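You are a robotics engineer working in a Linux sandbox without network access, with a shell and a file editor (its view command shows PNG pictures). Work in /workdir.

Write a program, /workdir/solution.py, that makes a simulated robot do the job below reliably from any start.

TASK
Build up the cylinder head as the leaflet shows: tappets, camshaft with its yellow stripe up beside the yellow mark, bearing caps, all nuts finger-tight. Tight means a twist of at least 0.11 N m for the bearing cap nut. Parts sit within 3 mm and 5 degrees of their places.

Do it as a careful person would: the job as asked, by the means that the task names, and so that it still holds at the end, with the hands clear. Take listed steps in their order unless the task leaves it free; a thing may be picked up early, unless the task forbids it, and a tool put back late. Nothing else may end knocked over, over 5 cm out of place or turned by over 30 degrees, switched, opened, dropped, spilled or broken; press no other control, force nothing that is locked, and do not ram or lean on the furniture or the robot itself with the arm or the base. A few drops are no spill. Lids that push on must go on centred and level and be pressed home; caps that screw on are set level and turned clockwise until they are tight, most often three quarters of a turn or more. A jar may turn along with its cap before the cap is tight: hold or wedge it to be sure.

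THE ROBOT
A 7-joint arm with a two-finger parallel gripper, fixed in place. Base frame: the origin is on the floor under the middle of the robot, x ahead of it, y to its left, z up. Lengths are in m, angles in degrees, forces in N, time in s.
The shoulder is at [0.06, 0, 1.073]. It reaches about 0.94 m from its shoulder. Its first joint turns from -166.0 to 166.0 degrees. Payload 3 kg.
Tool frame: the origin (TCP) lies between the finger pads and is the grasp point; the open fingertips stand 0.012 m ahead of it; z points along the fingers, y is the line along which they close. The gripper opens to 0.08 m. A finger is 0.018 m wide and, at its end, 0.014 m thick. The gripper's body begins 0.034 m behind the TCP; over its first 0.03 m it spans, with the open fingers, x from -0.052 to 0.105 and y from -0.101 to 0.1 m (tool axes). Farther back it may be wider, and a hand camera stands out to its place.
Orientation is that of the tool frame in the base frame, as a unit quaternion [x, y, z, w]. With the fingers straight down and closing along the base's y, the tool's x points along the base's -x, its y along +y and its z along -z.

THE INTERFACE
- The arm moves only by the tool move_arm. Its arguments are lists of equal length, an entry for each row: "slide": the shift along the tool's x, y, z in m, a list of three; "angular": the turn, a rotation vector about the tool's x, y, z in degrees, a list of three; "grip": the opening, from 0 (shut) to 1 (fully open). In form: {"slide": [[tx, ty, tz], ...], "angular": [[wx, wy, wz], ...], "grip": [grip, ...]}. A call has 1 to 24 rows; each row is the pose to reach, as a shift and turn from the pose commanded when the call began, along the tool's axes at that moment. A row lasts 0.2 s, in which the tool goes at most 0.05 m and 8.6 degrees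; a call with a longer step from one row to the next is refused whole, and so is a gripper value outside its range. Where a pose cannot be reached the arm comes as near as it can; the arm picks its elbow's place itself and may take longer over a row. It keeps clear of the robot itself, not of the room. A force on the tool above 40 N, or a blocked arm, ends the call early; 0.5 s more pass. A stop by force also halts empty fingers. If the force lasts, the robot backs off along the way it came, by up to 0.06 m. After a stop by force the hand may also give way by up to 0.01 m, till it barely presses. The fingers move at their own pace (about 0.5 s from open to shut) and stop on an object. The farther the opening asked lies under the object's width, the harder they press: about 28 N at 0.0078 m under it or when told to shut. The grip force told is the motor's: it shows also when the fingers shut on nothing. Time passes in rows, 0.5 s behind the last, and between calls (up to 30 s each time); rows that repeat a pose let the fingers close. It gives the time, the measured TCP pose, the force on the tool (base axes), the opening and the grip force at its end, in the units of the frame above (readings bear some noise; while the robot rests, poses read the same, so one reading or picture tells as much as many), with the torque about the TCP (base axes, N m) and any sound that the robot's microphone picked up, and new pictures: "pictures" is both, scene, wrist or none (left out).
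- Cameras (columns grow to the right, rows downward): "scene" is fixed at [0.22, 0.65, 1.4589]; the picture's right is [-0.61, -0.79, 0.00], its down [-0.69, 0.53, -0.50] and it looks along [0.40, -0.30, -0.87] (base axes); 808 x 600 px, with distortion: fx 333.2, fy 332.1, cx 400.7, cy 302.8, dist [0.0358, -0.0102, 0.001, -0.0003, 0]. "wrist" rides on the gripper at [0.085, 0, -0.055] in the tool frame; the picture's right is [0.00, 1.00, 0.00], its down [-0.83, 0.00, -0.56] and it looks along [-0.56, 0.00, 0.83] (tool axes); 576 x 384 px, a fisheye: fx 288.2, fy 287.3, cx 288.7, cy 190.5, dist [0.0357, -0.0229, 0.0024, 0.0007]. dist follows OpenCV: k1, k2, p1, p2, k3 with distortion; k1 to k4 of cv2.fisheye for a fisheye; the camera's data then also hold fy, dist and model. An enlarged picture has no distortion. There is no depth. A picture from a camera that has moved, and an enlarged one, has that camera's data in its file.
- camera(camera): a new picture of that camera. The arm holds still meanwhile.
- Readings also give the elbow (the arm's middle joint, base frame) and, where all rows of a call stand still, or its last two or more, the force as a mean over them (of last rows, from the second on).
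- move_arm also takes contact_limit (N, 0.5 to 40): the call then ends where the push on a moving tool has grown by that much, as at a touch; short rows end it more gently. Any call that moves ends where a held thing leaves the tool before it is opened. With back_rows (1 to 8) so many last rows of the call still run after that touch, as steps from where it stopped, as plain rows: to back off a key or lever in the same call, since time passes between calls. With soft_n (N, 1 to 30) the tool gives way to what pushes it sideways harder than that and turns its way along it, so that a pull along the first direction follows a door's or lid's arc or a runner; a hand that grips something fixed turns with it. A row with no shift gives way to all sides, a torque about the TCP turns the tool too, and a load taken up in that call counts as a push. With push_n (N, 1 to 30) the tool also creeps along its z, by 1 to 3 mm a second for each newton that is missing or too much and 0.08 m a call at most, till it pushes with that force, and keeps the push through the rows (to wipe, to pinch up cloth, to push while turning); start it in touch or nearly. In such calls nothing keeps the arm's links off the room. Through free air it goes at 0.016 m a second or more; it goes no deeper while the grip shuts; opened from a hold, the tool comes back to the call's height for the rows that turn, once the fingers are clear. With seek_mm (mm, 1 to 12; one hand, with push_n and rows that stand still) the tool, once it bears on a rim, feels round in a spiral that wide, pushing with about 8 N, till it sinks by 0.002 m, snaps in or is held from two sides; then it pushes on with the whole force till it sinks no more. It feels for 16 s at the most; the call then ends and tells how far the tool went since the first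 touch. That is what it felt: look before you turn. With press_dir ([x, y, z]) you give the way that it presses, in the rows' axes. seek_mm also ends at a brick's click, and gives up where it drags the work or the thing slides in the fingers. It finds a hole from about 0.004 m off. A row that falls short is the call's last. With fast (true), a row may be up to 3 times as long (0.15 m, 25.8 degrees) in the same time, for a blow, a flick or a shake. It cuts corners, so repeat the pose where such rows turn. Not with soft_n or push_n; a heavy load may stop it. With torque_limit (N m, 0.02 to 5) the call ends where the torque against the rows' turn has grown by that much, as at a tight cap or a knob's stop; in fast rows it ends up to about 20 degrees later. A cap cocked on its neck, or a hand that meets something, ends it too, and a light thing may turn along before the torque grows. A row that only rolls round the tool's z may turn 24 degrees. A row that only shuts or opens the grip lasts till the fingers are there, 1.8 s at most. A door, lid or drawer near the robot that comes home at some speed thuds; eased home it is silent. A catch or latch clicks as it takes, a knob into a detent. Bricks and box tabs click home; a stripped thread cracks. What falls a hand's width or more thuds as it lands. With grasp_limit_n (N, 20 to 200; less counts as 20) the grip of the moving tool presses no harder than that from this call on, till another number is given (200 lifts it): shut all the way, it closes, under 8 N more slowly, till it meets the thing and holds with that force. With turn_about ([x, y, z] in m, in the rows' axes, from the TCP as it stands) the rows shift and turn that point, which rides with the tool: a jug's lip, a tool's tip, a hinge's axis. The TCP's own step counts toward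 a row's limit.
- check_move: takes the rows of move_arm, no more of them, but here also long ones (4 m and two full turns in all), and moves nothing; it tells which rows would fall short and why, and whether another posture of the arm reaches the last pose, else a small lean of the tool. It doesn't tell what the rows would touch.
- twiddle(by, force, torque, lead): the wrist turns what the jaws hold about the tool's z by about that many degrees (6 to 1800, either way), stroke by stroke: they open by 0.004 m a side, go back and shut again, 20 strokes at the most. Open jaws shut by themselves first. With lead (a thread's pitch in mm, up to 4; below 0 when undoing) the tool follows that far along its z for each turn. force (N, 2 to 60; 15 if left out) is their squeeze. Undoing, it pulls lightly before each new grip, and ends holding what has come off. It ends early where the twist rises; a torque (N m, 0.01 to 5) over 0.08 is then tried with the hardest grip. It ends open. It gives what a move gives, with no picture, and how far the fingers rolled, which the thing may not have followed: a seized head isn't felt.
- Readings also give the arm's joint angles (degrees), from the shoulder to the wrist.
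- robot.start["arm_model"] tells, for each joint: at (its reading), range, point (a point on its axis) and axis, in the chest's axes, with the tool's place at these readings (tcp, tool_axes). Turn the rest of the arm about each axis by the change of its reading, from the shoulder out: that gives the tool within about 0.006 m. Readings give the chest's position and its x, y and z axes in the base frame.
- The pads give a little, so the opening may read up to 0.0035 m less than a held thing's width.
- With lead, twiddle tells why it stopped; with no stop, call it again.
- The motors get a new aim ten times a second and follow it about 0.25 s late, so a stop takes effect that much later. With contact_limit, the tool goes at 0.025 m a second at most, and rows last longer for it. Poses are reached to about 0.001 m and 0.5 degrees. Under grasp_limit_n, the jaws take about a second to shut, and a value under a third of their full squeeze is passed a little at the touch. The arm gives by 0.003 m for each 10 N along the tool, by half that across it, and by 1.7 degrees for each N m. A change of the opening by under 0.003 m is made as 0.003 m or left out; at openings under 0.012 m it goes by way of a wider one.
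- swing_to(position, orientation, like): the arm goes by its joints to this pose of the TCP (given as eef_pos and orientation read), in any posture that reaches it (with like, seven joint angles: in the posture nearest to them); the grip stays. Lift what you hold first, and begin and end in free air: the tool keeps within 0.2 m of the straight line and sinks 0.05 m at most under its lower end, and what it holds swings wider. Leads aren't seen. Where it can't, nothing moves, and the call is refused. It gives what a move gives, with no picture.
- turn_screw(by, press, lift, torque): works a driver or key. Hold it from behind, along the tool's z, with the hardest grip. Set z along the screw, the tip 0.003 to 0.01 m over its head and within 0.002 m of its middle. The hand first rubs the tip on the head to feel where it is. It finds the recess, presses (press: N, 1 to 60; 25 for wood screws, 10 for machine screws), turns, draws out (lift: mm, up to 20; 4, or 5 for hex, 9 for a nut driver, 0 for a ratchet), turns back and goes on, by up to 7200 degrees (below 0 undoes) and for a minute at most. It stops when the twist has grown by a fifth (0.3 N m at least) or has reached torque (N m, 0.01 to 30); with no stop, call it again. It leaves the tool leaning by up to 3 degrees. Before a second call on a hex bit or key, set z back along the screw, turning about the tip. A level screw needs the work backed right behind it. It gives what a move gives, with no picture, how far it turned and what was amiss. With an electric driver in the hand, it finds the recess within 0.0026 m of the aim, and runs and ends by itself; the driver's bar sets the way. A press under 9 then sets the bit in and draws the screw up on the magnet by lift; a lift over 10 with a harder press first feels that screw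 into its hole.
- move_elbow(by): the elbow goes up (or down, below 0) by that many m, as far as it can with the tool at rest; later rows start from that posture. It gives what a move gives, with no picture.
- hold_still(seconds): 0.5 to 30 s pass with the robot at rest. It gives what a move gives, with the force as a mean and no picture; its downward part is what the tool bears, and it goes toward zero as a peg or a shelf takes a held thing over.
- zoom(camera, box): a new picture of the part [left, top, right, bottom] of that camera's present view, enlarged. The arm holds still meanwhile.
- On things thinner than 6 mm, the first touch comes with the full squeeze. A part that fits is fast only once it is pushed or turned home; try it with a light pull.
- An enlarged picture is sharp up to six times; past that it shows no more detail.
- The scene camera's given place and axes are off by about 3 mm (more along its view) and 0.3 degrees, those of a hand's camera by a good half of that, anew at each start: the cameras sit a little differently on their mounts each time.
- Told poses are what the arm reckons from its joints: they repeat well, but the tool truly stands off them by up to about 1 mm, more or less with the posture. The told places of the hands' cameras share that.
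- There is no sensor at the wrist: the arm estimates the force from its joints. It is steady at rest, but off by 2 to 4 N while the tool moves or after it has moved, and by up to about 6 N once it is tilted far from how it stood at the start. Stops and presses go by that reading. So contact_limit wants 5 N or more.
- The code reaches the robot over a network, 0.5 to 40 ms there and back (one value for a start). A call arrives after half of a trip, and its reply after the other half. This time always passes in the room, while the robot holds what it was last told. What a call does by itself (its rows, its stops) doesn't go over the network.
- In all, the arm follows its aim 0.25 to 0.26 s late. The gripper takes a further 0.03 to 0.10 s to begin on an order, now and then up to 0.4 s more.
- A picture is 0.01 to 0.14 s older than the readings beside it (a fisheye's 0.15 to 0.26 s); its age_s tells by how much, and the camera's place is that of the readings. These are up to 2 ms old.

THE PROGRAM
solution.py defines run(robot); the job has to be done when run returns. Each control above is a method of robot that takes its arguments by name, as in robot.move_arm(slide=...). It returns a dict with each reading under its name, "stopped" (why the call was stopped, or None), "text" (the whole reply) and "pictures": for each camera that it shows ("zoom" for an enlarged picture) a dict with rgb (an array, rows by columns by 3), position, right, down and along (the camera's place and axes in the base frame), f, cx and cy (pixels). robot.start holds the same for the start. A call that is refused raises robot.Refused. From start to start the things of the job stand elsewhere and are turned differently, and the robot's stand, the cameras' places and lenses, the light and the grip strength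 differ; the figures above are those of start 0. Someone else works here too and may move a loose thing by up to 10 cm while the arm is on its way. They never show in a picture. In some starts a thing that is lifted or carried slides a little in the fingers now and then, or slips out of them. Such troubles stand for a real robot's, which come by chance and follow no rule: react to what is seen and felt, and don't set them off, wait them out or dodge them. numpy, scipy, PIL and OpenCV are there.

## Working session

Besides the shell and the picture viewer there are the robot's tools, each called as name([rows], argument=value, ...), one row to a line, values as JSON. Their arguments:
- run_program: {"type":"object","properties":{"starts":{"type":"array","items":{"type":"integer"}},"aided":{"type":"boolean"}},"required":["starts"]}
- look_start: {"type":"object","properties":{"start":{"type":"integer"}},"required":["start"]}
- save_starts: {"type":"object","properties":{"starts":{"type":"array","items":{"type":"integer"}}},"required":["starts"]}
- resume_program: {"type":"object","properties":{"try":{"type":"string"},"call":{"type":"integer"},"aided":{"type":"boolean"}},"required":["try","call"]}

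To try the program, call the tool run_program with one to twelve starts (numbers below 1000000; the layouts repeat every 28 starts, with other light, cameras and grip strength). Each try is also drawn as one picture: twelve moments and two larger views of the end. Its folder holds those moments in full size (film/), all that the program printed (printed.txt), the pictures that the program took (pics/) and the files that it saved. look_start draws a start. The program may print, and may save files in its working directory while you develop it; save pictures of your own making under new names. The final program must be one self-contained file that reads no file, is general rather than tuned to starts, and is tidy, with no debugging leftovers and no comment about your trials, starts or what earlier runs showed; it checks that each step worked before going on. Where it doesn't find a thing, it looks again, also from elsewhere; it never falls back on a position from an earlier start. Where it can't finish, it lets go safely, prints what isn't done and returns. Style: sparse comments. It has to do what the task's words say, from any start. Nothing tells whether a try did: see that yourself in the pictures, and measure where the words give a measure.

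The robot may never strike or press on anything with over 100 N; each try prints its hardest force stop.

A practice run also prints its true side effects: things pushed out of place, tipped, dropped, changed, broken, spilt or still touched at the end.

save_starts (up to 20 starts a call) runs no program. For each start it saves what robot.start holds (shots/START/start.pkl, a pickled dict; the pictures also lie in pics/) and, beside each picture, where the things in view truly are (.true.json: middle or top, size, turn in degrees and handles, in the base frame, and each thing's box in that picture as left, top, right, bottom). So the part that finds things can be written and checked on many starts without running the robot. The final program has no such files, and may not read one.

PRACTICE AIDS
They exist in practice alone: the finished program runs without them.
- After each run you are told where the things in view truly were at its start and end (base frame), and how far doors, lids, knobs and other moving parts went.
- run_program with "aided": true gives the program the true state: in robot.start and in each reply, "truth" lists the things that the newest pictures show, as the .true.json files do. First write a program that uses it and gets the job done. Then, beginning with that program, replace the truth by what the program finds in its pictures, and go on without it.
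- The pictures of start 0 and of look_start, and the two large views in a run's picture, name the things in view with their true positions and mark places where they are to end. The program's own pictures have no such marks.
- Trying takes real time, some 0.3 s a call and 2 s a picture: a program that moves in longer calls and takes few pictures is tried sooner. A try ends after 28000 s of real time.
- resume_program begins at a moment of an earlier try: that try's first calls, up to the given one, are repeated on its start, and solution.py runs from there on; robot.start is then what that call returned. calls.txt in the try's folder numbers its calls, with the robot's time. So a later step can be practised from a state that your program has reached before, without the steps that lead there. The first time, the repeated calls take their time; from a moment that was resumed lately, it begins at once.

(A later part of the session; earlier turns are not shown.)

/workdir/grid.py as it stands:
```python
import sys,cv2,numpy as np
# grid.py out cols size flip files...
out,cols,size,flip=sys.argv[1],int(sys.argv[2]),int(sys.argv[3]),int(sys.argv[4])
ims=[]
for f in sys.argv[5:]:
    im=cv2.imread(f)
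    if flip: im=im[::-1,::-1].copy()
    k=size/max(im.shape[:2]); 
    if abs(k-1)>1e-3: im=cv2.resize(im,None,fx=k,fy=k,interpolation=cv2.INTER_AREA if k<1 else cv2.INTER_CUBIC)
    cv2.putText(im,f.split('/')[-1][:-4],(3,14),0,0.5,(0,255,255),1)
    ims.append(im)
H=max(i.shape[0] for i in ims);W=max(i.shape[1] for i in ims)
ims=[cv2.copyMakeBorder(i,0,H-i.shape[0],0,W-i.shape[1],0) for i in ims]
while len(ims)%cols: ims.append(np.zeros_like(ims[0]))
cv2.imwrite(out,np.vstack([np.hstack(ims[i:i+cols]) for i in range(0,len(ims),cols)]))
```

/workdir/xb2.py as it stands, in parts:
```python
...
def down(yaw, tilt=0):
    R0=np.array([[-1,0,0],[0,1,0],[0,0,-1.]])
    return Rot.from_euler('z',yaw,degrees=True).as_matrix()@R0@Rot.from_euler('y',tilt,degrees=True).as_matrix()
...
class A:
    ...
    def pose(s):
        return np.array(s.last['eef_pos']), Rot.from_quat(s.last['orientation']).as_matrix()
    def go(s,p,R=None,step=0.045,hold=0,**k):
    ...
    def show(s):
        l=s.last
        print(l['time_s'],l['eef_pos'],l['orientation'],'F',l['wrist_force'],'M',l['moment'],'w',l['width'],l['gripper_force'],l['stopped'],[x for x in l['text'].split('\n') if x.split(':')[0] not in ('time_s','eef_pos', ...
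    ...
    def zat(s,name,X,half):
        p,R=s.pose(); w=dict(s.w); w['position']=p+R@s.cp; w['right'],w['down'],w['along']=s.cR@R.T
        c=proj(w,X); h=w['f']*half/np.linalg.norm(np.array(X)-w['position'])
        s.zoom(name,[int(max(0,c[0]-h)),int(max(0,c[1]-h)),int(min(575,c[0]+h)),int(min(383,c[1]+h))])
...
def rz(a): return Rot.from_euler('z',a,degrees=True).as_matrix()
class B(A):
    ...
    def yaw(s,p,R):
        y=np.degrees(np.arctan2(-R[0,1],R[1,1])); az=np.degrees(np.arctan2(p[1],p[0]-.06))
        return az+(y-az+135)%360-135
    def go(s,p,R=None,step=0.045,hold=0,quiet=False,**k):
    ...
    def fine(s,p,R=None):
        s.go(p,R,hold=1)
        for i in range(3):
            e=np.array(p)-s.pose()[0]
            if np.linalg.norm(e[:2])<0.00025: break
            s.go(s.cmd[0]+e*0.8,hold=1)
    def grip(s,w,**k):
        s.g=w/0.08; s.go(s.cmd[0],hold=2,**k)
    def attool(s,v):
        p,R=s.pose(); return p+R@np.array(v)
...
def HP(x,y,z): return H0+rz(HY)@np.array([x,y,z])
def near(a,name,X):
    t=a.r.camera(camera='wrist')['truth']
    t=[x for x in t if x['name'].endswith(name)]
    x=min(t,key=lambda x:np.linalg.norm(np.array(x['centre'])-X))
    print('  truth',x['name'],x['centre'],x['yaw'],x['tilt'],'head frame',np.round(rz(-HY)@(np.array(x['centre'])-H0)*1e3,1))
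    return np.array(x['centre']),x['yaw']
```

View /workdir/v/b.png

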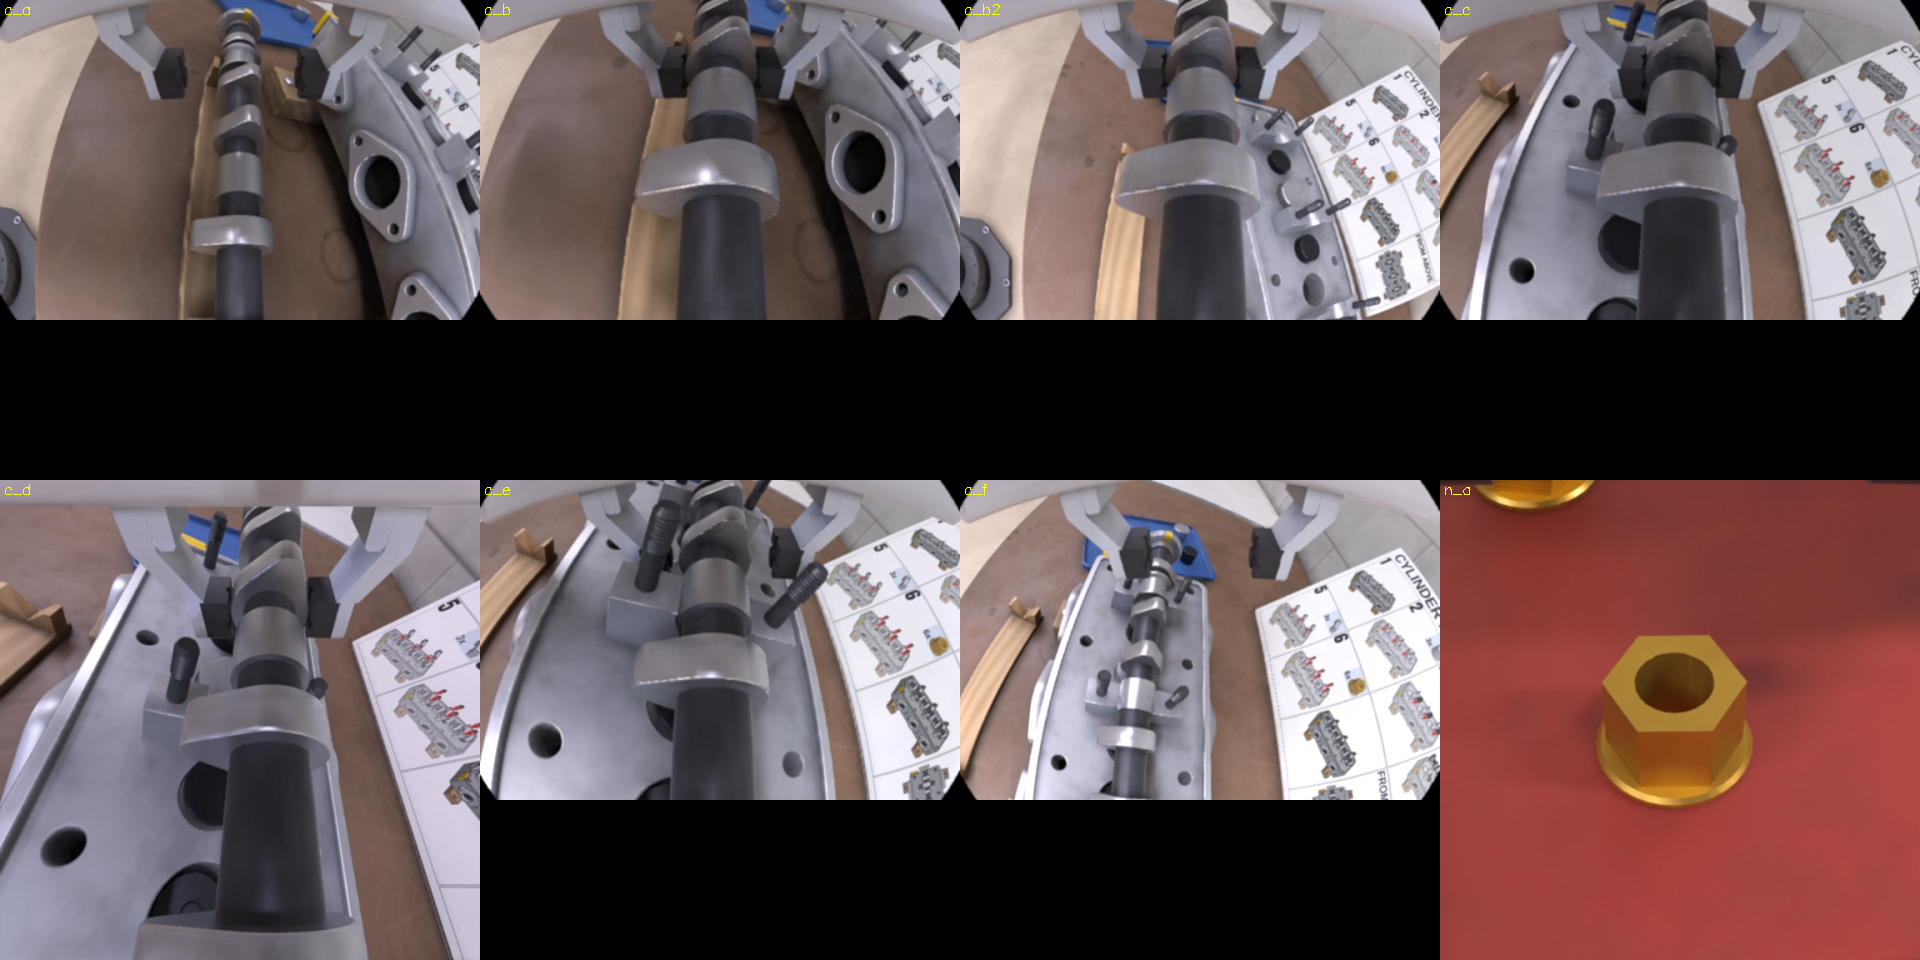

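```bash
cd /workdir; cp xb2.py solution.py; cat >> solution.py <<'E'
def nut(a,k,N,x,y,off,yaw):
    N=np.array(N); a.g=0.03/0.08
    a.go(N+[0,0,.2],down(36)); a.go(N+[0,0,.05],hold=1); N,ny=near(a,'nut',N)
    R=down(ny+60); N[2]=0.744
    a.go(N+[0,0,.05],R); a.go(N+[0,0,.0155],R,contact_limit=10); a.grip(0)
    a.go(N+[0,0,.2],R,hold=1); a.zat(f'n{k}_b',a.attool([0,0,.01]),.02); near(a,'nut',N+[0,0,.2])
    R=down(yaw)
    a.go(HP(x,y,.12),R); a.fine(HP(x+off,y,.075),R); a.zat(f'n{k}_c',a.attool([0,0,.015]),.02); near(a,'nut',HP(x,y,.06))
    a.go(HP(x+off,y,.055),R,step=0.002,contact_limit=5); near(a,'nut',HP(x,y,.06)); a.zat(f'n{k}_d',a.attool([0,0,.015]),.02)
    for i in range(5):
        a.last=a.r.twiddle(by=1800,force=15,torque=0.2,lead=1.25); a.cmd=a.pose(); a.g=a.last['width']/0.08
        a.show(); print(a.last['joint angles'],[k for k in a.last]); near(a,'nut',HP(x,y,.06)); a.zat(f'n{k}_e{i}',a.attool([0,0,.015]),.02)
        if i>1 and a.last['stopped']: break
    a.go(HP(x,y,.12))
def run(robot):
    a=B(robot)
    nut(a,0,[0.677,0.247,0.749],0,-.024,0,45)
E
```

```text
(no output)
```

resume_program(try="010_start0", call=148, aided=true)

```text
start 0: the program ran to its end; ended at 511 s after 36 calls; force stops 0; side effects: none; picture: runs/011_start0/film.png
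truly, at the start (base frame, m): large silver tappet middle [0.213, 0.701, 0.757], turned -28.0 degrees; small black tappet middle [0.277, 0.666, 0.757], turned -28.0 degrees; large silver tappet middle [0.309, 0.726, 0.757], turned -28.0 degrees; small black tappet middle [0.246, 0.76, 0.757], turned -28.0 degrees; large silver tappet middle [0.278, 0.82, 0.757], turned -28.0 degrees; small black tappet middle [0.341, 0.786, 0.757], turned -28.0 degrees; camshaft middle [0.39, 0.424, 0.769], turned -55.0 degrees; bearing cap middle [0.747, 0.356, 0.754], turned -31.0 degrees; bearing cap middle [0.792, 0.327, 0.754], turned -36.0 degrees; bearing cap middle [0.838, 0.298, 0.754], turned -32.0 degrees; bearing cap nut middle [0.704, 0.289, 0.749], turned -33.0 degrees; bearing cap nut middle [0.677, 0.247, 0.749], turned -24.0 degrees; bearing cap nut middle [0.749, 0.26, 0.749], turned -16.0 degrees; bearing cap nut middle [0.722, 0.218, 0.749], turned -7.0 degrees; bearing cap nut middle [0.795, 0.231, 0.749], turned 1.0 degrees; bearing cap nut middle [0.767, 0.189, 0.749], turned 10.0 degrees
truly, at the end (base frame, m): large silver tappet middle [0.427, 0.609, 0.82], turned 156.0 degrees; large silver tappet middle [0.497, 0.538, 0.82], turned -144.0 degrees; large silver tappet middle [0.278, 0.82, 0.757], turned -28.0 degrees; small black tappet middle [0.341, 0.786, 0.757], turned -28.0 degrees; camshaft middle [0.507, 0.528, 0.848], turned -45.0 degrees; bearing cap middle [0.518, 0.517, 0.859], turned -45.0 degrees; bearing cap middle [0.792, 0.327, 0.754], turned -36.0 degrees; bearing cap middle [0.838, 0.298, 0.754], turned -32.0 degrees; bearing cap nut middle [0.501, 0.501, 0.874], turned 19.0 degrees; bearing cap nut middle [0.749, 0.26, 0.749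], turned -16.0 degrees; bearing cap nut middle [0.795, 0.231, 0.749], turned 1.0 degrees; camshaft rest middle [0.399, 0.412, 0.754], turned -55.0 degrees; cylinder head leaflet middle [0.712, 0.761, 0.873], turned -43.0 degrees; tappet tray middle [0.277, 0.743, 0.746], turned -28.0 degrees; bearing cap tray middle [0.763, 0.282, 0.746], turned -33.0 degrees
857] [-0.383, 0.924, 0.008, 0.001] F [-1.7, 1.2, -0.1] M [-0.18, -0.18, 0.12] w 0.0211 0.2 None ['mean force: [-1.73, 1.17, -0.09]', 'fingers rolled: 1010.0', 'strokes: 8']
[37.3, 33.5, 12.6, 100.2, -8.4, 46.8, 8.6] ['stopped', 'text', 'time_s', 'eef_pos', 'orientation', 'wrist_force', 'mean force', 'moment', 'width', 'gripper_force', 'joint angles', 'elbow', 'chest position', 'chest axes', 'fingers rolled', 'strokes', 'truth', 'pictures']
  truth bearing cap nut [0.501, 0.501, 0.874] 20.0 0 head frame [  0.3 -24.   49.5]
n0_e1 [235, 222, 339, 326] 1432.5 (576, 576, 3)
378.1 [0.5011, 0.5011, 0.8867] [0.602, 0.799, 0.008, -0.004] F [-1.9, 1.1, -0.2] M [-0.2, -0.23, 0.05] w 0.0218 0.0 None ['mean force: [-1.89, 1.06, -0.1]', 'fingers rolled: 1020.0', 'strokes: 7']
[54.0, 32.8, -6.1, 100.5, 5.4, 46.2, 119.2] ['stopped', 'text', 'time_s', 'eef_pos', 'orientation', 'wrist_force', 'mean force', 'moment', 'width', 'gripper_force', 'joint angles', 'elbow', 'chest position', 'chest axes', 'fingers rolled', 'strokes', 'truth', 'pictures']
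  truth bearing cap nut [0.501, 0.501, 0.874] 20.0 0 head frame [  0.3 -24.   49.5]
n0_e2 [235, 222, 339, 326] 1432.5 (576, 576, 3)
444.3 [0.5, 0.5025, 0.8871] [0.598, 0.801, 0.01, -0.003] F [-1.1, 0.0, 0.1] M [-0.11, -0.11, 0.08] w 0.0216 0.1 None ['mean force: [-0.67, -0.03, -0.08]', 'fingers rolled: 900.0', 'strokes: 6']
[53.7, 32.7, -5.6, 100.7, 4.9, 45.8, 119.2] ['stopped', 'text', 'time_s', 'eef_pos', 'orientation', 'wrist_force', 'mean force', 'moment', 'width', 'gripper_force', 'joint angles', 'elbow', 'chest position', 'chest axes', 'fingers rolled', 'strokes', 'truth', 'pictures']
  truth bearing cap nut [0.501, 0.501, 0.874] 19.0 0 head frame [  0.3 -24.   49.5]
n0_e3 [235, 222, 339, 326] 1432.5 (576, 576, 3)
510.2 [0.5011, 0.4998, 0.8869] [0.593, 0.805, 0.013, -0.002] F [-0.4, 0.6, 0.0] M [-0.24, 0.01, 0.19] w 0.0216 0.1 None ['mean force: [-0.38, 0.59, 0.05]', 'fingers rolled: 900.0', 'strokes: 6']
[53.5, 32.4, -5.6, 101.3, 4.7, 45.1, 118.3] ['stopped', 'text', 'time_s', 'eef_pos', 'orientation', 'wrist_force', 'mean force', 'moment', 'width', 'gripper_force', 'joint angles', 'elbow', 'chest position', 'chest axes', 'fingers rolled', 'strokes', 'truth', 'pictures']
  truth bearing cap nut [0.501, 0.501, 0.874] 19.0 0 head frame [  0.3 -24.   49.5]
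n0_e4 [235, 222, 339, 326] 1432.5 (576, 576, 3)
511.2 [0.5004, 0.5012, 0.9444] [0.593, 0.805, 0.012, -0.002] F [-1.0, 0.9, -0.1] M [-0.15, -0.05, -0.02] w 0.0216 0.1 None []
```

```bash
cd /workdir; d=$(ls -d runs/* | tail -1); cat $d/printed.txt | cut -c1-700; python3 grid.py v/b.png 4 400 1 $d/n0_*.png; tail -2 $d/calls.txt
```

```text
152.6 [0.6773, 0.2463, 0.9493] [-0.307, 0.952, 0.002, 0.001] F [0.5, 0.2, -1.5] M [-0.12, 0.21, 0.06] w 0.0297 0.0 None []
154.1 [0.6768, 0.247, 0.7992] [-0.307, 0.952, 0.002, 0.001] F [-0.5, 0.6, 0.7] M [-0.08, 0.09, 0.06] w 0.0297 0.1 None []
  truth bearing cap nut [0.677, 0.247, 0.749] -24.0 0 head frame [304.5 -78.3 -75.5]
154.9 [0.677, 0.2469, 0.7943] [-0.307, 0.952, 0.002, 0.001] F [-1.0, 0.5, 1.4] M [0.01, 0.03, 0.06] w 0.0297 0.1 None []
156.8 [0.6769, 0.2471, 0.7601] [-0.307, 0.952, 0.002, 0.001] F [-1.0, 0.4, 0.6] M [-0.13, -0.03, 0.28] w 0.0297 0.0 None []
158.1 [0.6769, 0.2471, 0.76] [-0.307, 0.952, 0.002, 0.001] F [-0.7, 0.1, 0.3] M [-0.11, -0.01, 0.28] w 0.0143 27.5 None ['mean force: [-0.64, 0.15, 0.33]']
159.8 [0.6769, 0.247, 0.9448] [-0.307, 0.952, 0.002, 0.001] F [0.0, 0.7, 0.2] M [-0.03, 0.12, 0.15] w 0.0143 28.1 None []
n0_b [234, 231, 341, 338] 1358.5 (576, 576, 3)
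  truth bearing cap nut [0.677, 0.247, 0.934] -24.0 0 head frame [304.5 -78.3 109.5]
162.6 [0.502, 0.5002, 0.9464] [-0.384, 0.924, 0.003, 0.001] F [-0.6, -0.5, -0.7] M [-0.13, 0.03, 0.08] w 0.0143 28.1 None []
164.5 [0.5014, 0.501, 0.9008] [-0.384, 0.924, 0.003, 0.001] F [-0.5, 0.1, 0.3] M [-0.07, 0.04, 0.16] w 0.0143 28.2 None []
165.4 [0.5003, 0.5018, 0.8998] [-0.384, 0.924, 0.003, 0.001] F [-0.2, 0.2, -0.1] M [-0.05, 0.07, 0.14] w 0.0141 28.5 None []
166.3 [0.5011, 0.5012, 0.8997] [-0.384, 0.924, 0.003, 0.001] F [-0.6, 0.1, 0.0] M [-0.05, 0.05, 0.16] w 0.0141 27.7 None []
167.2 [0.5011, 0.5012, 0.8997] [-0.384, 0.924, 0.003, 0.001] F [-0.8, 0.1, 0.1] M [-0.05, 0.05, 0.16] w 0.0141 28.0 None []
n0_c [235, 222, 339, 326] 1432.5 (576, 576, 3)
  truth bearing cap nut [0.501, 0.501, 0.889] -15.0 0 head frame [  0.3 -24.   64.5]
169.0 [0.5007, 0.5009, 0.892] [-0.384, 0.923, 0.003, 0.001] F [-0.3, 0.0, 0.5] M [-0.03, 0.16, 0.29] w 0.0125 27.8 stopped in row 6: the force on the tool changed by as much as was asked; the commanded pose now lies on the row's line, as far along as the tool got ["stopped in row 6: the force on the tool changed by as much as was asked; the commanded pose now lies on the row's line, as far along as the tool got"]
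  truth bearing cap nut [0.501, 0.501, 0.881] 16.0 0 head frame [  0.3 -24.   56.5]
n0_d [235, 222, 339, 326] 1432.5 (576, 576, 3)
237.2 [0.5009, 0.501, 0.8882] [0.615, 0.788, 0.008, -0.002] F [-0.8, 1.3, 0.0] M [-0.33, 0.03, 0.09] w 0.0218 0.1 None ['mean force: [-0.99, 1.14, 0.08]', 'fingers rolled: 1200.0', 'strokes: 8']
[59.4, 33.1, -12.1, 100.4, 9.4, 46.5, 118.8] ['stopped', 'text', 'time_s', 'eef_pos', 'orientation', 'wrist_force', 'mean force', 'moment', 'width', 'gripper_force', 'joint angles', 'elbow', 'chest position', 'chest axes', 'fingers rolled', 'strokes', 'truth', 'pictures']
  truth bearing cap nut [0.501, 0.501, 0.877] -106.0 0 head frame [  0.3 -24.   52.5]
n0_e0 [235, 222, 339, 326] 1432.5 (576, 576, 3)
311.9 [0.5007, 0.5008, 0.8857] [-0.383, 0.924, 0.008, 0.001] F [-1.7, 1.2, -0.1] M [-0.18, -0.18, 0.12] w 0.0211 0.2 None ['mean force: [-1.73, 1.17, -0.09]', 'fingers rolled: 1010.0', 'strokes: 8']
[37.3, 33.5, 12.6, 100.2, -8.4, 46.8, 8.6] ['stopped', 'text', 'time_s', 'eef_pos', 'orientation', 'wrist_force', 'mean force', 'moment', 'width', 'gripper_force', 'joint angles', 'elbow', 'chest position', 'chest axes', 'fingers rolled', 'strokes', 'truth', 'pictures']
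  truth bearing cap nut [0.501, 0.501, 0.874] 20.0 0 head frame [  0.3 -24.   49.5]
n0_e1 [235, 222, 339, 326] 1432.5 (576, 576, 3)
378.1 [0.5011, 0.5011, 0.8867] [0.602, 0.799, 0.008, -0.004] F [-1.9, 1.1, -0.2] M [-0.2, -0.23, 0.05] w 0.0218 0.0 None ['mean force: [-1.89, 1.06, -0.1]', 'fingers rolled: 1020.0', 'strokes: 7']
[54.0, 32.8, -6.1, 100.5, 5.4, 46.2, 119.2] ['stopped', 'text', 'time_s', 'eef_pos', 'orientation', 'wrist_force', 'mean force', 'moment', 'width', 'gripper_force', 'joint angles', 'elbow', 'chest position', 'chest axes', 'fingers rolled', 'strokes', 'truth', 'pictures']
  truth bearing cap nut [0.501, 0.501, 0.874] 20.0 0 head frame [  0.3 -24.   49.5]
n0_e2 [235, 222, 339, 326] 1432.5 (576, 576, 3)
444.3 [0.5, 0.5025, 0.8871] [0.598, 0.801, 0.01, -0.003] F [-1.1, 0.0, 0.1] M [-0.11, -0.11, 0.08] w 0.0216 0.1 None ['mean force: [-0.67, -0.03, -0.08]', 'fingers rolled: 900.0', 'strokes: 6']
[53.7, 32.7, -5.6, 100.7, 4.9, 45.8, 119.2] ['stopped', 'text', 'time_s', 'eef_pos', 'orientation', 'wrist_force', 'mean force', 'moment', 'width', 'gripper_force', 'joint angles', 'elbow', 'chest position', 'chest axes', 'fingers rolled', 'strokes', 'truth', 'pictures']
  truth bearing cap nut [0.501, 0.501, 0.874] 19.0 0 head frame [  0.3 -24.   49.5]
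n0_e3 [235, 222, 339, 326] 1432.5 (576, 576, 3)
510.2 [0.5011, 0.4998, 0.8869] [0.593, 0.805, 0.013, -0.002] F [-0.4, 0.6, 0.0] M [-0.24, 0.01, 0.19] w 0.0216 0.1 None ['mean force: [-0.38, 0.59, 0.05]', 'fingers rolled: 900.0', 'strokes: 6']
[53.5, 32.4, -5.6, 101.3, 4.7, 45.1, 118.3] ['stopped', 'text', 'time_s', 'eef_pos', 'orientation', 'wrist_force', 'mean force', 'moment', 'width', 'gripper_force', 'joint angles', 'elbow', 'chest position', 'chest axes', 'fingers rolled', 'strokes', 'truth', 'pictures']
  truth bearing cap nut [0.501, 0.501, 0.874] 19.0 0 head frame [  0.3 -24.   49.5]
n0_e4 [235, 222, 339, 326] 1432.5 (576, 576, 3)
511.2 [0.5004, 0.5012, 0.9444] [0.593, 0.805, 0.012, -0.002] F [-1.0, 0.9, -0.1] M [-0.15, -0.05, -0.02] w 0.0216 0.1 None []
183 510.3 s zoom
184 511.2 s move_arm
```

View /workdir/v/b.png

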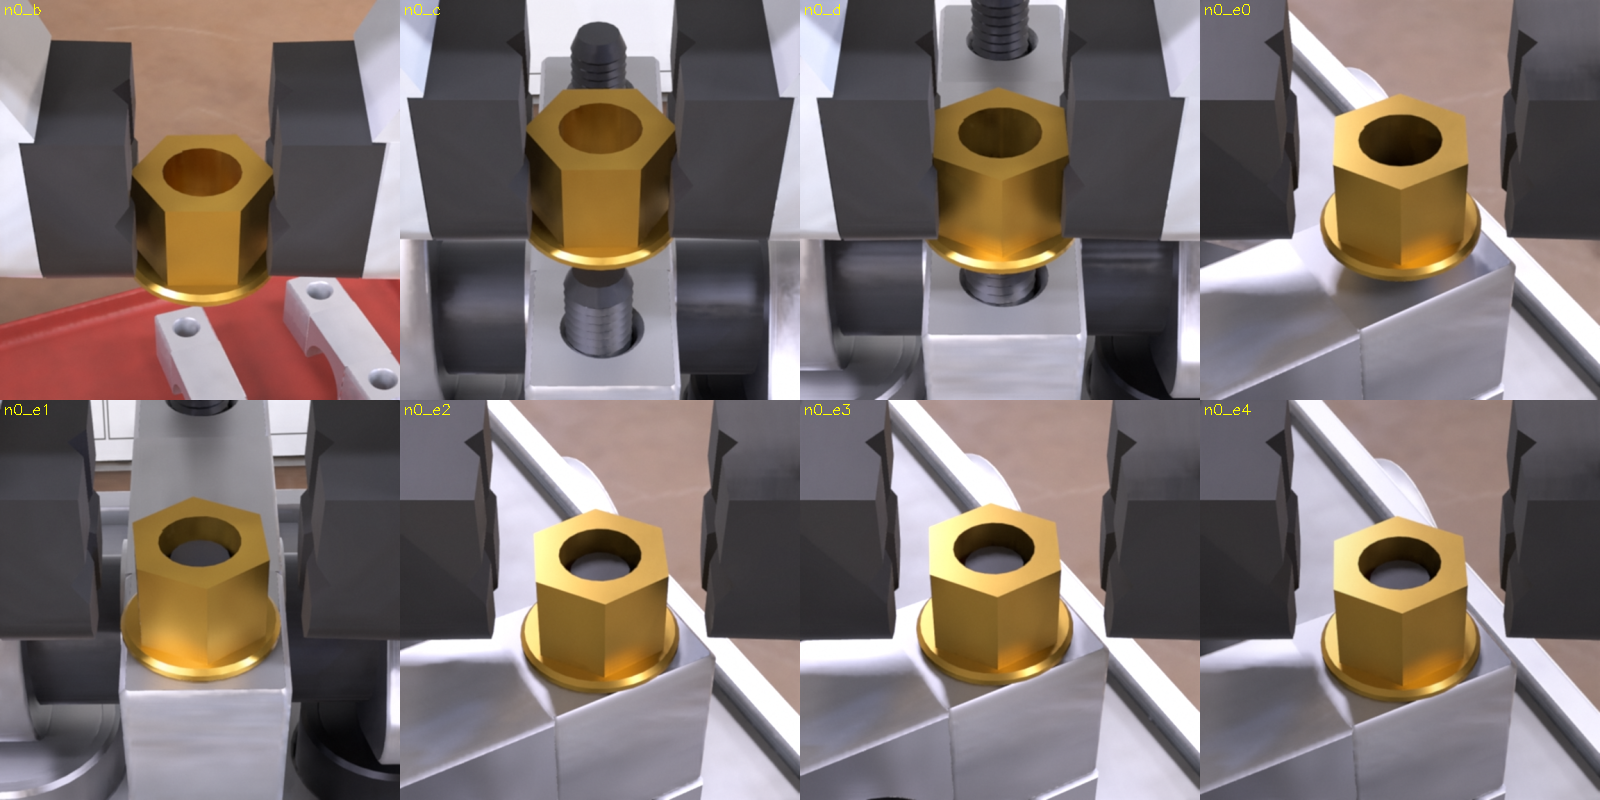

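```bash
cd /workdir; grep -n twiddle runs/011_start0/calls.txt; cp xb2.py solution.py; cat >> solution.py <<'E'
def tw(a,**k):
    a.last=a.r.twiddle(**k); a.cmd=a.pose(); a.g=a.last['width']/0.08; print(k); a.show(); print(a.last['joint angles'])
    return near(a,'nut',HP(0,-.024,.06))
def roll(a,deg,dz,hold=1,per=24,**k):
    n=int(np.ceil(abs(deg)/per)); f=np.r_[np.arange(1,n+1)/n,np.ones(hold)]
    a.last=a.r.move_arm(slide=[[0,0,dz*x] for x in f],angular=[[0,0,deg*x] for x in f],grip=[a.g]*len(f),**k)
    p,R=a.cmd; a.cmd=(p+R[:,2]*dz,R@rz(deg))
    if a.last['stopped']: a.cmd=a.pose()
    l=a.last; print(l['time_s'],deg,l['eef_pos'],'yaw',round(a.yaw(*a.pose()),1),'F',l['wrist_force'],'M',l['moment'],'w',l['width'],l['gripper_force'],l['stopped'])
def run(robot):
    a=B(robot)
    N,ny=near(a,'nut',HP(0,-.024,.06))
    for s in range(5):
        a.grip(0.023)
        y=(ny+30-150)%60+150
        a.go(HP(0,-.024,0)+[0,0,N[2]-H0[2]+0.010],down(y),hold=1)
        a.grip(0)
        for i in range(4):
            roll(a,-(-60),0.00125/6)
            if a.last['width']>0.0131: break
        N,ny=near(a,'nut',HP(0,-.024,.06))
        if a.last['width']>0.0131 or N[2]<0.8745: break
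    a.grip(0.023)
    y=(ny+30-150)%60+150
    a.go(HP(0,-.024,0)+[0,0,N[2]-H0[2]+0.010],down(y),hold=1)
    a.grip(0)
    k=0
    for i in range(50):
        roll(a,4,0,hold=1)
        if a.last['width']>0.0128 or i%8==0: near(a,'nut',HP(0,-.024,.06))
        k+=a.last['width']>0.0128
        if k>7: break
E
```

```text
169:169 237.2 s twiddle
172:172 311.9 s twiddle
175:175 378.1 s twiddle
178:178 444.3 s twiddle
181:181 510.2 s twiddle
```

```bash
cd /workdir; sed -i 's/for s in range(5):/for s in range(3):/' solution.py
```

```text
(no output)
```

resume_program(try="011_start0", call=171, aided=true)

```text
start 0: the program ran to its end; ended at 338 s after 90 calls; force stops 0; side effects: ch nut is still touched; picture: runs/012_start0/film.png
truly, at the start (base frame, m): large silver tappet middle [0.213, 0.701, 0.757], turned -28.0 degrees; small black tappet middle [0.277, 0.666, 0.757], turned -28.0 degrees; large silver tappet middle [0.309, 0.726, 0.757], turned -28.0 degrees; small black tappet middle [0.246, 0.76, 0.757], turned -28.0 degrees; large silver tappet middle [0.278, 0.82, 0.757], turned -28.0 degrees; small black tappet middle [0.341, 0.786, 0.757], turned -28.0 degrees; camshaft middle [0.39, 0.424, 0.769], turned -55.0 degrees; bearing cap middle [0.747, 0.356, 0.754], turned -31.0 degrees; bearing cap middle [0.792, 0.327, 0.754], turned -36.0 degrees; bearing cap middle [0.838, 0.298, 0.754], turned -32.0 degrees; bearing cap nut middle [0.704, 0.289, 0.749], turned -33.0 degrees; bearing cap nut middle [0.677, 0.247, 0.749], turned -24.0 degrees; bearing cap nut middle [0.749, 0.26, 0.749], turned -16.0 degrees; bearing cap nut middle [0.722, 0.218, 0.749], turned -7.0 degrees; bearing cap nut middle [0.795, 0.231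, 0.749], turned 1.0 degrees; bearing cap nut middle [0.767, 0.189, 0.749], turned 10.0 degrees
truly, at the end (base frame, m): large silver tappet middle [0.427, 0.609, 0.82], turned 156.0 degrees; small black tappet middle [0.467, 0.568, 0.82], turned 36.0 degrees; large silver tappet middle [0.497, 0.538, 0.82], turned -144.0 degrees; large silver tappet middle [0.278, 0.82, 0.757], turned -28.0 degrees; small black tappet middle [0.341, 0.786, 0.757], turned -28.0 degrees; camshaft middle [0.507, 0.528, 0.848], turned -45.0 degrees; bearing cap middle [0.518, 0.517, 0.859], turned -45.0 degrees; bearing cap middle [0.792, 0.327, 0.754], turned -36.0 degrees; bearing cap middle [0.838, 0.298, 0.754], turned -32.0 degrees; bearing cap nut middle [0.501, 0.501, 0.874], turned -6.0 degrees; bearing cap nut middle [0.749, 0.26, 0.749], turned -16.0 degrees; bearing cap nut middle [0.767, 0.189, 0.749], turned 10.0 degrees; camshaft rest middle [0.399, 0.412, 0.754], turned -55.0 degrees; cylinder head leaflet middle [0.712, 0.761, 0.873], turned -43.0 degrees; tappet tray middle [0.277, 0.743, 0.746], turned -28.0 degrees; bearing cap tray middle [0.763, 0.282, 0.746], turned -33.0 degrees
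.5015, 0.5017, 0.8844] yaw 48.2 F [-2.0, 1.1, 1.0] M [-0.18, -0.09, 0.13] w 0.0125 28.6 None
320.1 4 [0.5015, 0.5016, 0.8844] yaw 44.2 F [-1.4, 1.0, -0.5] M [-0.16, 0.04, 0.1] w 0.0125 28.0 None
321.1 4 [0.5015, 0.5016, 0.8844] yaw 40.1 F [-0.4, 1.3, -0.3] M [-0.12, 0.11, 0.13] w 0.0125 27.9 None
322.0 4 [0.5015, 0.5016, 0.8844] yaw 36.2 F [0.2, 1.0, 0.4] M [-0.08, 0.2, 0.11] w 0.0125 28.0 None
322.9 4 [0.5013, 0.5015, 0.8843] yaw 32.0 F [-1.1, -1.0, 1.2] M [-0.12, 0.05, 0.08] w 0.0125 28.3 None
  truth bearing cap nut [0.501, 0.501, 0.874] 62.0 0 head frame [  0.3 -24.   49.5]
323.8 4 [0.5013, 0.5015, 0.8843] yaw 27.9 F [1.0, -0.8, -0.2] M [-0.23, 0.05, 0.07] w 0.0125 28.1 None
324.7 4 [0.5013, 0.5015, 0.8843] yaw 24.1 F [0.8, -0.9, -0.7] M [-0.19, 0.03, 0.08] w 0.0125 27.5 None
325.6 4 [0.5013, 0.5014, 0.8843] yaw 20.0 F [0.6, -0.5, -0.1] M [-0.3, 0.03, 0.04] w 0.0125 27.9 None
326.5 4 [0.5013, 0.5014, 0.8843] yaw 16.0 F [1.8, -0.9, 0.1] M [-0.19, 0.17, 0.02] w 0.0125 28.0 None
327.4 4 [0.5013, 0.5014, 0.8843] yaw 12.0 F [0.9, -0.2, -0.6] M [-0.26, 0.05, 0.08] w 0.0125 28.0 None
328.4 4 [0.5013, 0.5014, 0.8842] yaw 8.1 F [2.0, -1.1, -1.1] M [-0.19, 0.1, 0.11] w 0.0125 28.0 None
329.3 4 [0.5013, 0.5013, 0.8842] yaw 4.2 F [1.0, -1.4, -1.3] M [-0.15, -0.06, 0.08] w 0.0125 27.9 None
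330.2 4 [0.5013, 0.5013, 0.8842] yaw 0.1 F [0.0, -1.0, 0.4] M [-0.2, -0.14, 0.05] w 0.0125 27.7 None
  truth bearing cap nut [0.501, 0.501, 0.874] 30.0 0 head frame [  0.3 -24.   49.5]
331.1 4 [0.5013, 0.5013, 0.8842] yaw -4.1 F [0.6, -1.3, 0.8] M [-0.08, -0.12, 0.07] w 0.0125 28.3 None
332.0 4 [0.5013, 0.5012, 0.8842] yaw -7.9 F [2.7, 0.7, -0.9] M [-0.21, 0.07, 0.06] w 0.0125 28.1 None
332.9 4 [0.5013, 0.5012, 0.8842] yaw -12.0 F [1.5, -0.8, 0.1] M [-0.02, 0.04, 0.06] w 0.0125 27.5 None
333.8 4 [0.5013, 0.5012, 0.8842] yaw -16.0 F [3.3, -0.4, -0.5] M [-0.15, 0.07, 0.1] w 0.0125 28.4 None
334.7 4 [0.5013, 0.5011, 0.8841] yaw -19.9 F [3.0, -0.7, -0.7] M [-0.13, 0.12, 0.03] w 0.0125 27.6 None
335.6 4 [0.5013, 0.5011, 0.8841] yaw -23.9 F [2.8, -0.8, 0.4] M [-0.14, 0.11, 0.01] w 0.0125 27.9 None
336.6 4 [0.5013, 0.5011, 0.8841] yaw -27.9 F [2.4, -1.9, -0.6] M [-0.07, -0.02, 0.03] w 0.0125 27.7 None
337.5 4 [0.5012, 0.5011, 0.8841] yaw -31.9 F [2.2, 0.2, 0.6] M [-0.23, -0.01, 0.03] w 0.0125 27.7 None
  truth bearing cap nut [0.501, 0.501, 0.874] -2.0 0 head frame [  0.3 -24.   49.5]
338.4 4 [0.5012, 0.501, 0.8841] yaw -36.1 F [1.9, -0.1, 0.3] M [-0.13, -0.02, 0.08] w 0.0125 27.9 None
```

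```bash
cd /workdir; d=$(ls -d runs/* | tail -1); cat $d/printed.txt | cut -c1-170
```

```text
  truth bearing cap nut [0.501, 0.501, 0.877] -166.0 0 head frame [  0.3 -24.   52.5]
238.3 [0.5001, 0.5015, 0.8895] [0.614, 0.789, 0.006, -0.005] F [-0.8, 0.7, -0.1] M [-0.25, -0.01, 0.1] w 0.0218 0.1 None ['mean force: [-0.76, 0.75, -0.13]']
245.8 [0.5009, 0.5012, 0.8867] [0.99, -0.139, 0.001, 0.0] F [-0.5, -0.1, 0.6] M [-0.05, -0.13, 0.06] w 0.0218 0.0 None []
247.1 [0.5008, 0.5012, 0.8868] [0.99, -0.14, 0.001, 0.0] F [-0.9, -0.6, 1.1] M [-0.05, -0.12, 0.08] w 0.0125 27.8 None ['mean force: [-0.77, -0.53, 0.96]']
248.4 60 [0.501, 0.5014, 0.8866] yaw 104.0 F [-1.4, 1.0, -1.1] M [-0.26, -0.02, 0.09] w 0.0125 28.0 None
249.7 60 [0.5014, 0.5013, 0.8863] yaw 43.9 F [-0.9, 0.6, 0.3] M [-0.21, -0.17, 0.06] w 0.0125 27.6 None
251.0 60 [0.5012, 0.501, 0.8861] yaw -16.2 F [1.9, -1.0, 1.3] M [-0.12, 0.09, 0.15] w 0.0125 28.3 None
252.3 60 [0.5008, 0.5007, 0.8859] yaw -76.4 F [0.6, -0.6, -0.4] M [-0.27, -0.03, 0.13] w 0.0125 28.2 None
  truth bearing cap nut [0.501, 0.501, 0.876] -46.0 0 head frame [  0.3 -24.   51.5]
253.6 [0.5005, 0.5014, 0.886] [0.615, 0.789, 0.0, 0.0] F [-0.5, 1.8, -0.2] M [-0.25, 0.03, 0.08] w 0.0224 0.1 None ['mean force: [-0.32, 1.33, -0.27]']
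260.9 [0.5004, 0.5016, 0.8855] [0.99, -0.138, 0.001, 0.003] F [-0.5, -0.5, -1.1] M [-0.17, 0.04, 0.11] w 0.0224 0.0 None []
262.2 [0.5004, 0.5014, 0.8858] [0.99, -0.138, 0.001, 0.003] F [-0.5, -1.4, 0.1] M [-0.16, 0.05, 0.09] w 0.0125 28.0 None ['mean force: [-0.6, -1.2, -0.15]']
263.5 60 [0.5006, 0.502, 0.8854] yaw 104.0 F [-1.2, 1.8, 0.9] M [-0.32, -0.14, 0.08] w 0.0125 27.6 None
264.8 60 [0.5016, 0.502, 0.8854] yaw 43.7 F [0.5, 3.8, -0.5] M [-0.23, -0.06, 0.25] w 0.0125 28.3 None
266.1 60 [0.5016, 0.501, 0.8853] yaw -16.3 F [1.5, 0.9, 1.1] M [-0.39, 0.05, 0.09] w 0.0125 28.0 None
267.4 60 [0.5012, 0.5006, 0.8849] yaw -76.4 F [-2.7, -3.4, 0.1] M [-0.15, -0.07, 0.15] w 0.0125 27.8 None
  truth bearing cap nut [0.501, 0.501, 0.876] 74.0 0 head frame [  0.3 -24.   51.5]
269.2 [0.5013, 0.5006, 0.8849] [0.619, 0.785, -0.001, 0.001] F [-2.0, 0.9, -0.8] M [-0.13, -0.05, 0.13] w 0.0224 0.1 None ['mean force: [-1.89, 0.8, -0.78]']
276.4 [0.5014, 0.5013, 0.8859] [0.99, -0.138, -0.001, 0.002] F [-1.6, 0.4, -0.2] M [-0.15, 0.02, 0.06] w 0.0224 0.1 None []
277.7 [0.5009, 0.5012, 0.8859] [0.99, -0.138, 0.0, 0.002] F [-1.0, -1.6, 0.2] M [-0.18, 0.01, 0.03] w 0.0125 28.2 None ['mean force: [-1.24, -1.07, 0.19]']
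279.0 60 [0.501, 0.5013, 0.8857] yaw 103.8 F [-0.7, -0.2, -1.0] M [-0.2, 0.01, 0.08] w 0.0125 28.5 None
280.3 60 [0.5011, 0.5013, 0.8855] yaw 43.9 F [-1.6, -0.3, -0.1] M [-0.12, -0.16, 0.15] w 0.0125 27.8 None
281.6 60 [0.5011, 0.5011, 0.8853] yaw -16.1 F [-1.5, 0.7, -0.6] M [-0.2, -0.14, 0.18] w 0.0125 28.1 None
282.9 60 [0.501, 0.5011, 0.885] yaw -76.0 F [0.4, -0.3, -0.8] M [-0.29, -0.06, 0.22] w 0.0125 28.3 None
  truth bearing cap nut [0.501, 0.501, 0.875] -166.0 0 head frame [  0.3 -24.   50.5]
284.3 [0.5007, 0.5013, 0.885] [0.616, 0.788, -0.001, 0.001] F [-1.3, 0.8, -0.9] M [-0.26, -0.05, 0.19] w 0.0224 0.0 None ['mean force: [-0.99, 0.61, -0.9]']
291.5 [0.501, 0.502, 0.8848] [0.99, -0.138, -0.001, 0.002] F [-1.6, 0.8, 0.0] M [-0.22, -0.12, 0.17] w 0.0224 0.0 None []
292.8 [0.5009, 0.5015, 0.8848] [0.99, -0.138, -0.001, 0.002] F [-2.5, -1.5, 0.0] M [-0.23, -0.09, 0.17] w 0.0125 28.3 None ['mean force: [-2.4, -1.02, 0.09]']
293.7 4 [0.5009, 0.5015, 0.8848] yaw 160.0 F [-0.7, 0.1, 0.7] M [-0.12, 0.04, 0.09] w 0.0125 28.3 None
  truth bearing cap nut [0.501, 0.501, 0.875] -170.0 0 head frame [  0.3 -24.   50.5]
294.6 4 [0.5009, 0.5015, 0.8848] yaw 155.8 F [-1.5, 1.0, -0.7] M [-0.13, 0.0, 0.0] w 0.0125 27.9 None
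295.5 4 [0.5009, 0.5016, 0.8847] yaw 152.1 F [-0.7, 0.4, -0.7] M [-0.11, 0.0, 0.0] w 0.0125 28.5 None
296.4 4 [0.5009, 0.5016, 0.8847] yaw 148.0 F [-1.9, 0.3, -0.3] M [-0.09, -0.06, 0.07] w 0.0125 28.0 None
297.4 4 [0.5009, 0.5016, 0.8847] yaw 144.1 F [-0.8, 0.7, -1.2] M [0.0, -0.01, 0.01] w 0.0125 27.6 None
298.3 4 [0.5009, 0.5016, 0.8847] yaw 140.2 F [-0.2, 0.8, -0.6] M [-0.09, 0.03, -0.03] w 0.0125 28.1 None
299.2 4 [0.501, 0.5016, 0.8847] yaw 136.0 F [-0.9, 1.1, -0.3] M [-0.04, 0.02, 0.04] w 0.0125 28.3 None
300.1 4 [0.5009, 0.5017, 0.8847] yaw 131.8 F [-2.0, 1.8, -0.7] M [-0.24, -0.08, 0.02] w 0.0125 28.1 None
301.0 4 [0.501, 0.5017, 0.8847] yaw 127.8 F [-0.9, 1.1, 0.6] M [-0.15, 0.03, 0.12] w 0.0125 27.5 None
  truth bearing cap nut [0.501, 0.501, 0.875] 158.0 0 head frame [  0.3 -24.   50.5]
301.9 4 [0.501, 0.5017, 0.8847] yaw 123.9 F [-0.1, 1.1, -0.2] M [-0.15, 0.07, 0.19] w 0.0125 28.1 None
302.8 4 [0.501, 0.5017, 0.8846] yaw 120.0 F [-1.5, 1.4, 0.0] M [-0.09, -0.14, 0.17] w 0.0125 28.0 None
303.7 4 [0.501, 0.5017, 0.8846] yaw 116.1 F [-0.9, 0.8, 1.1] M [-0.1, -0.09, 0.16] w 0.0125 28.3 None
304.6 4 [0.5011, 0.5018, 0.8846] yaw 112.2 F [-0.4, 0.3, 0.4] M [-0.1, -0.06, 0.16] w 0.0125 27.9 None
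305.6 4 [0.5011, 0.5018, 0.8846] yaw 108.0 F [-0.8, 1.1, -0.3] M [-0.17, -0.01, 0.08] w 0.0125 28.1 None
306.5 4 [0.5011, 0.5018, 0.8846] yaw 104.0 F [-0.6, 0.7, -0.4] M [-0.18, -0.07, 0.14] w 0.0125 28.0 None
307.4 4 [0.5011, 0.5018, 0.8846] yaw 99.8 F [-1.2, 0.1, -0.7] M [-0.2, -0.16, 0.14] w 0.0125 28.1 None
308.3 4 [0.5012, 0.5018, 0.8846] yaw 96.0 F [-1.3, 0.9, -0.1] M [-0.26, -0.09, 0.18] w 0.0125 28.0 None
  truth bearing cap nut [0.501, 0.501, 0.875] 126.0 0 head frame [  0.3 -24.   50.5]
309.2 4 [0.5012, 0.5018, 0.8845] yaw 91.9 F [-0.5, 0.5, -0.2] M [-0.26, -0.01, 0.16] w 0.0125 28.1 None
310.1 4 [0.5012, 0.5018, 0.8845] yaw 88.1 F [-1.3, 0.4, 0.3] M [-0.23, -0.12, 0.17] w 0.0125 28.1 None
311.0 4 [0.5013, 0.5018, 0.8845] yaw 84.1 F [-1.5, 1.5, 0.9] M [-0.25, 0.0, 0.15] w 0.0125 28.1 None
311.9 4 [0.5013, 0.5018, 0.8845] yaw 80.0 F [-0.8, 0.7, 0.3] M [-0.24, 0.0, 0.1] w 0.0125 28.5 None
312.9 4 [0.5013, 0.5018, 0.8845] yaw 76.2 F [0.2, 0.9, 1.3] M [-0.24, 0.06, 0.1] w 0.0125 28.0 None
313.8 4 [0.5013, 0.5018, 0.8845] yaw 72.0 F [-0.8, 2.1, 0.7] M [-0.3, -0.06, 0.12] w 0.0125 28.0 None
314.7 4 [0.5014, 0.5018, 0.8845] yaw 68.0 F [-0.5, 1.1, 0.4] M [-0.19, -0.06, 0.15] w 0.0125 27.6 None
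315.6 4 [0.5014, 0.5017, 0.8845] yaw 63.8 F [-1.5, 1.4, -0.4] M [-0.21, -0.16, 0.13] w 0.0125 27.9 None
  truth bearing cap nut [0.501, 0.501, 0.874] 94.0 0 head frame [  0.3 -24.   49.5]
316.5 4 [0.5014, 0.5017, 0.8844] yaw 60.1 F [-1.9, 0.4, 1.0] M [-0.16, -0.18, 0.1] w 0.0125 28.3 None
317.4 4 [0.5014, 0.5017, 0.8844] yaw 56.1 F [-0.4, 0.2, 1.1] M [-0.15, 0.02, 0.13] w 0.0125 28.4 None
318.3 4 [0.5015, 0.5017, 0.8844] yaw 52.1 F [-0.9, 0.7, 1.1] M [-0.2, -0.06, 0.12] w 0.0125 27.9 None
319.2 4 [0.5015, 0.5017, 0.8844] yaw 48.2 F [-2.0, 1.1, 1.0] M [-0.18, -0.09, 0.13] w 0.0125 28.6 None
320.1 4 [0.5015, 0.5016, 0.8844] yaw 44.2 F [-1.4, 1.0, -0.5] M [-0.16, 0.04, 0.1] w 0.0125 28.0 None
321.1 4 [0.5015, 0.5016, 0.8844] yaw 40.1 F [-0.4, 1.3, -0.3] M [-0.12, 0.11, 0.13] w 0.0125 27.9 None
322.0 4 [0.5015, 0.5016, 0.8844] yaw 36.2 F [0.2, 1.0, 0.4] M [-0.08, 0.2, 0.11] w 0.0125 28.0 None
322.9 4 [0.5013, 0.5015, 0.8843] yaw 32.0 F [-1.1, -1.0, 1.2] M [-0.12, 0.05, 0.08] w 0.0125 28.3 None
  truth bearing cap nut [0.501, 0.501, 0.874] 62.0 0 head frame [  0.3 -24.   49.5]
323.8 4 [0.5013, 0.5015, 0.8843] yaw 27.9 F [1.0, -0.8, -0.2] M [-0.23, 0.05, 0.07] w 0.0125 28.1 None
324.7 4 [0.5013, 0.5015, 0.8843] yaw 24.1 F [0.8, -0.9, -0.7] M [-0.19, 0.03, 0.08] w 0.0125 27.5 None
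325.6 4 [0.5013, 0.5014, 0.8843] yaw 20.0 F [0.6, -0.5, -0.1] M [-0.3, 0.03, 0.04] w 0.0125 27.9 None
326.5 4 [0.5013, 0.5014, 0.8843] yaw 16.0 F [1.8, -0.9, 0.1] M [-0.19, 0.17, 0.02] w 0.0125 28.0 None
327.4 4 [0.5013, 0.5014, 0.8843] yaw 12.0 F [0.9, -0.2, -0.6] M [-0.26, 0.05, 0.08] w 0.0125 28.0 None
328.4 4 [0.5013, 0.5014, 0.8842] yaw 8.1 F [2.0, -1.1, -1.1] M [-0.19, 0.1, 0.11] w 0.0125 28.0 None
329.3 4 [0.5013, 0.5013, 0.8842] yaw 4.2 F [1.0, -1.4, -1.3] M [-0.15, -0.06, 0.08] w 0.0125 27.9 None
330.2 4 [0.5013, 0.5013, 0.8842] yaw 0.1 F [0.0, -1.0, 0.4] M [-0.2, -0.14, 0.05] w 0.0125 27.7 None
  truth bearing cap nut [0.501, 0.501, 0.874] 30.0 0 head frame [  0.3 -24.   49.5]
331.1 4 [0.5013, 0.5013, 0.8842] yaw -4.1 F [0.6, -1.3, 0.8] M [-0.08, -0.12, 0.07] w 0.0125 28.3 None
332.0 4 [0.5013, 0.5012, 0.8842] yaw -7.9 F [2.7, 0.7, -0.9] M [-0.21, 0.07, 0.06] w 0.0125 28.1 None
332.9 4 [0.5013, 0.5012, 0.8842] yaw -12.0 F [1.5, -0.8, 0.1] M [-0.02, 0.04, 0.06] w 0.0125 27.5 None
333.8 4 [0.5013, 0.5012, 0.8842] yaw -16.0 F [3.3, -0.4, -0.5] M [-0.15, 0.07, 0.1] w 0.0125 28.4 None
334.7 4 [0.5013, 0.5011, 0.8841] yaw -19.9 F [3.0, -0.7, -0.7] M [-0.13, 0.12, 0.03] w 0.0125 27.6 None
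335.6 4 [0.5013, 0.5011, 0.8841] yaw -23.9 F [2.8, -0.8, 0.4] M [-0.14, 0.11, 0.01] w 0.0125 27.9 None
336.6 4 [0.5013, 0.5011, 0.8841] yaw -27.9 F [2.4, -1.9, -0.6] M [-0.07, -0.02, 0.03] w 0.0125 27.7 None
337.5 4 [0.5012, 0.5011, 0.8841] yaw -31.9 F [2.2, 0.2, 0.6] M [-0.23, -0.01, 0.03] w 0.0125 27.7 None
  truth bearing cap nut [0.501, 0.501, 0.874] -2.0 0 head frame [  0.3 -24.   49.5]
338.4 4 [0.5012, 0.501, 0.8841] yaw -36.1 F [1.9, -0.1, 0.3] M [-0.13, -0.02, 0.08] w 0.0125 27.9 None
```

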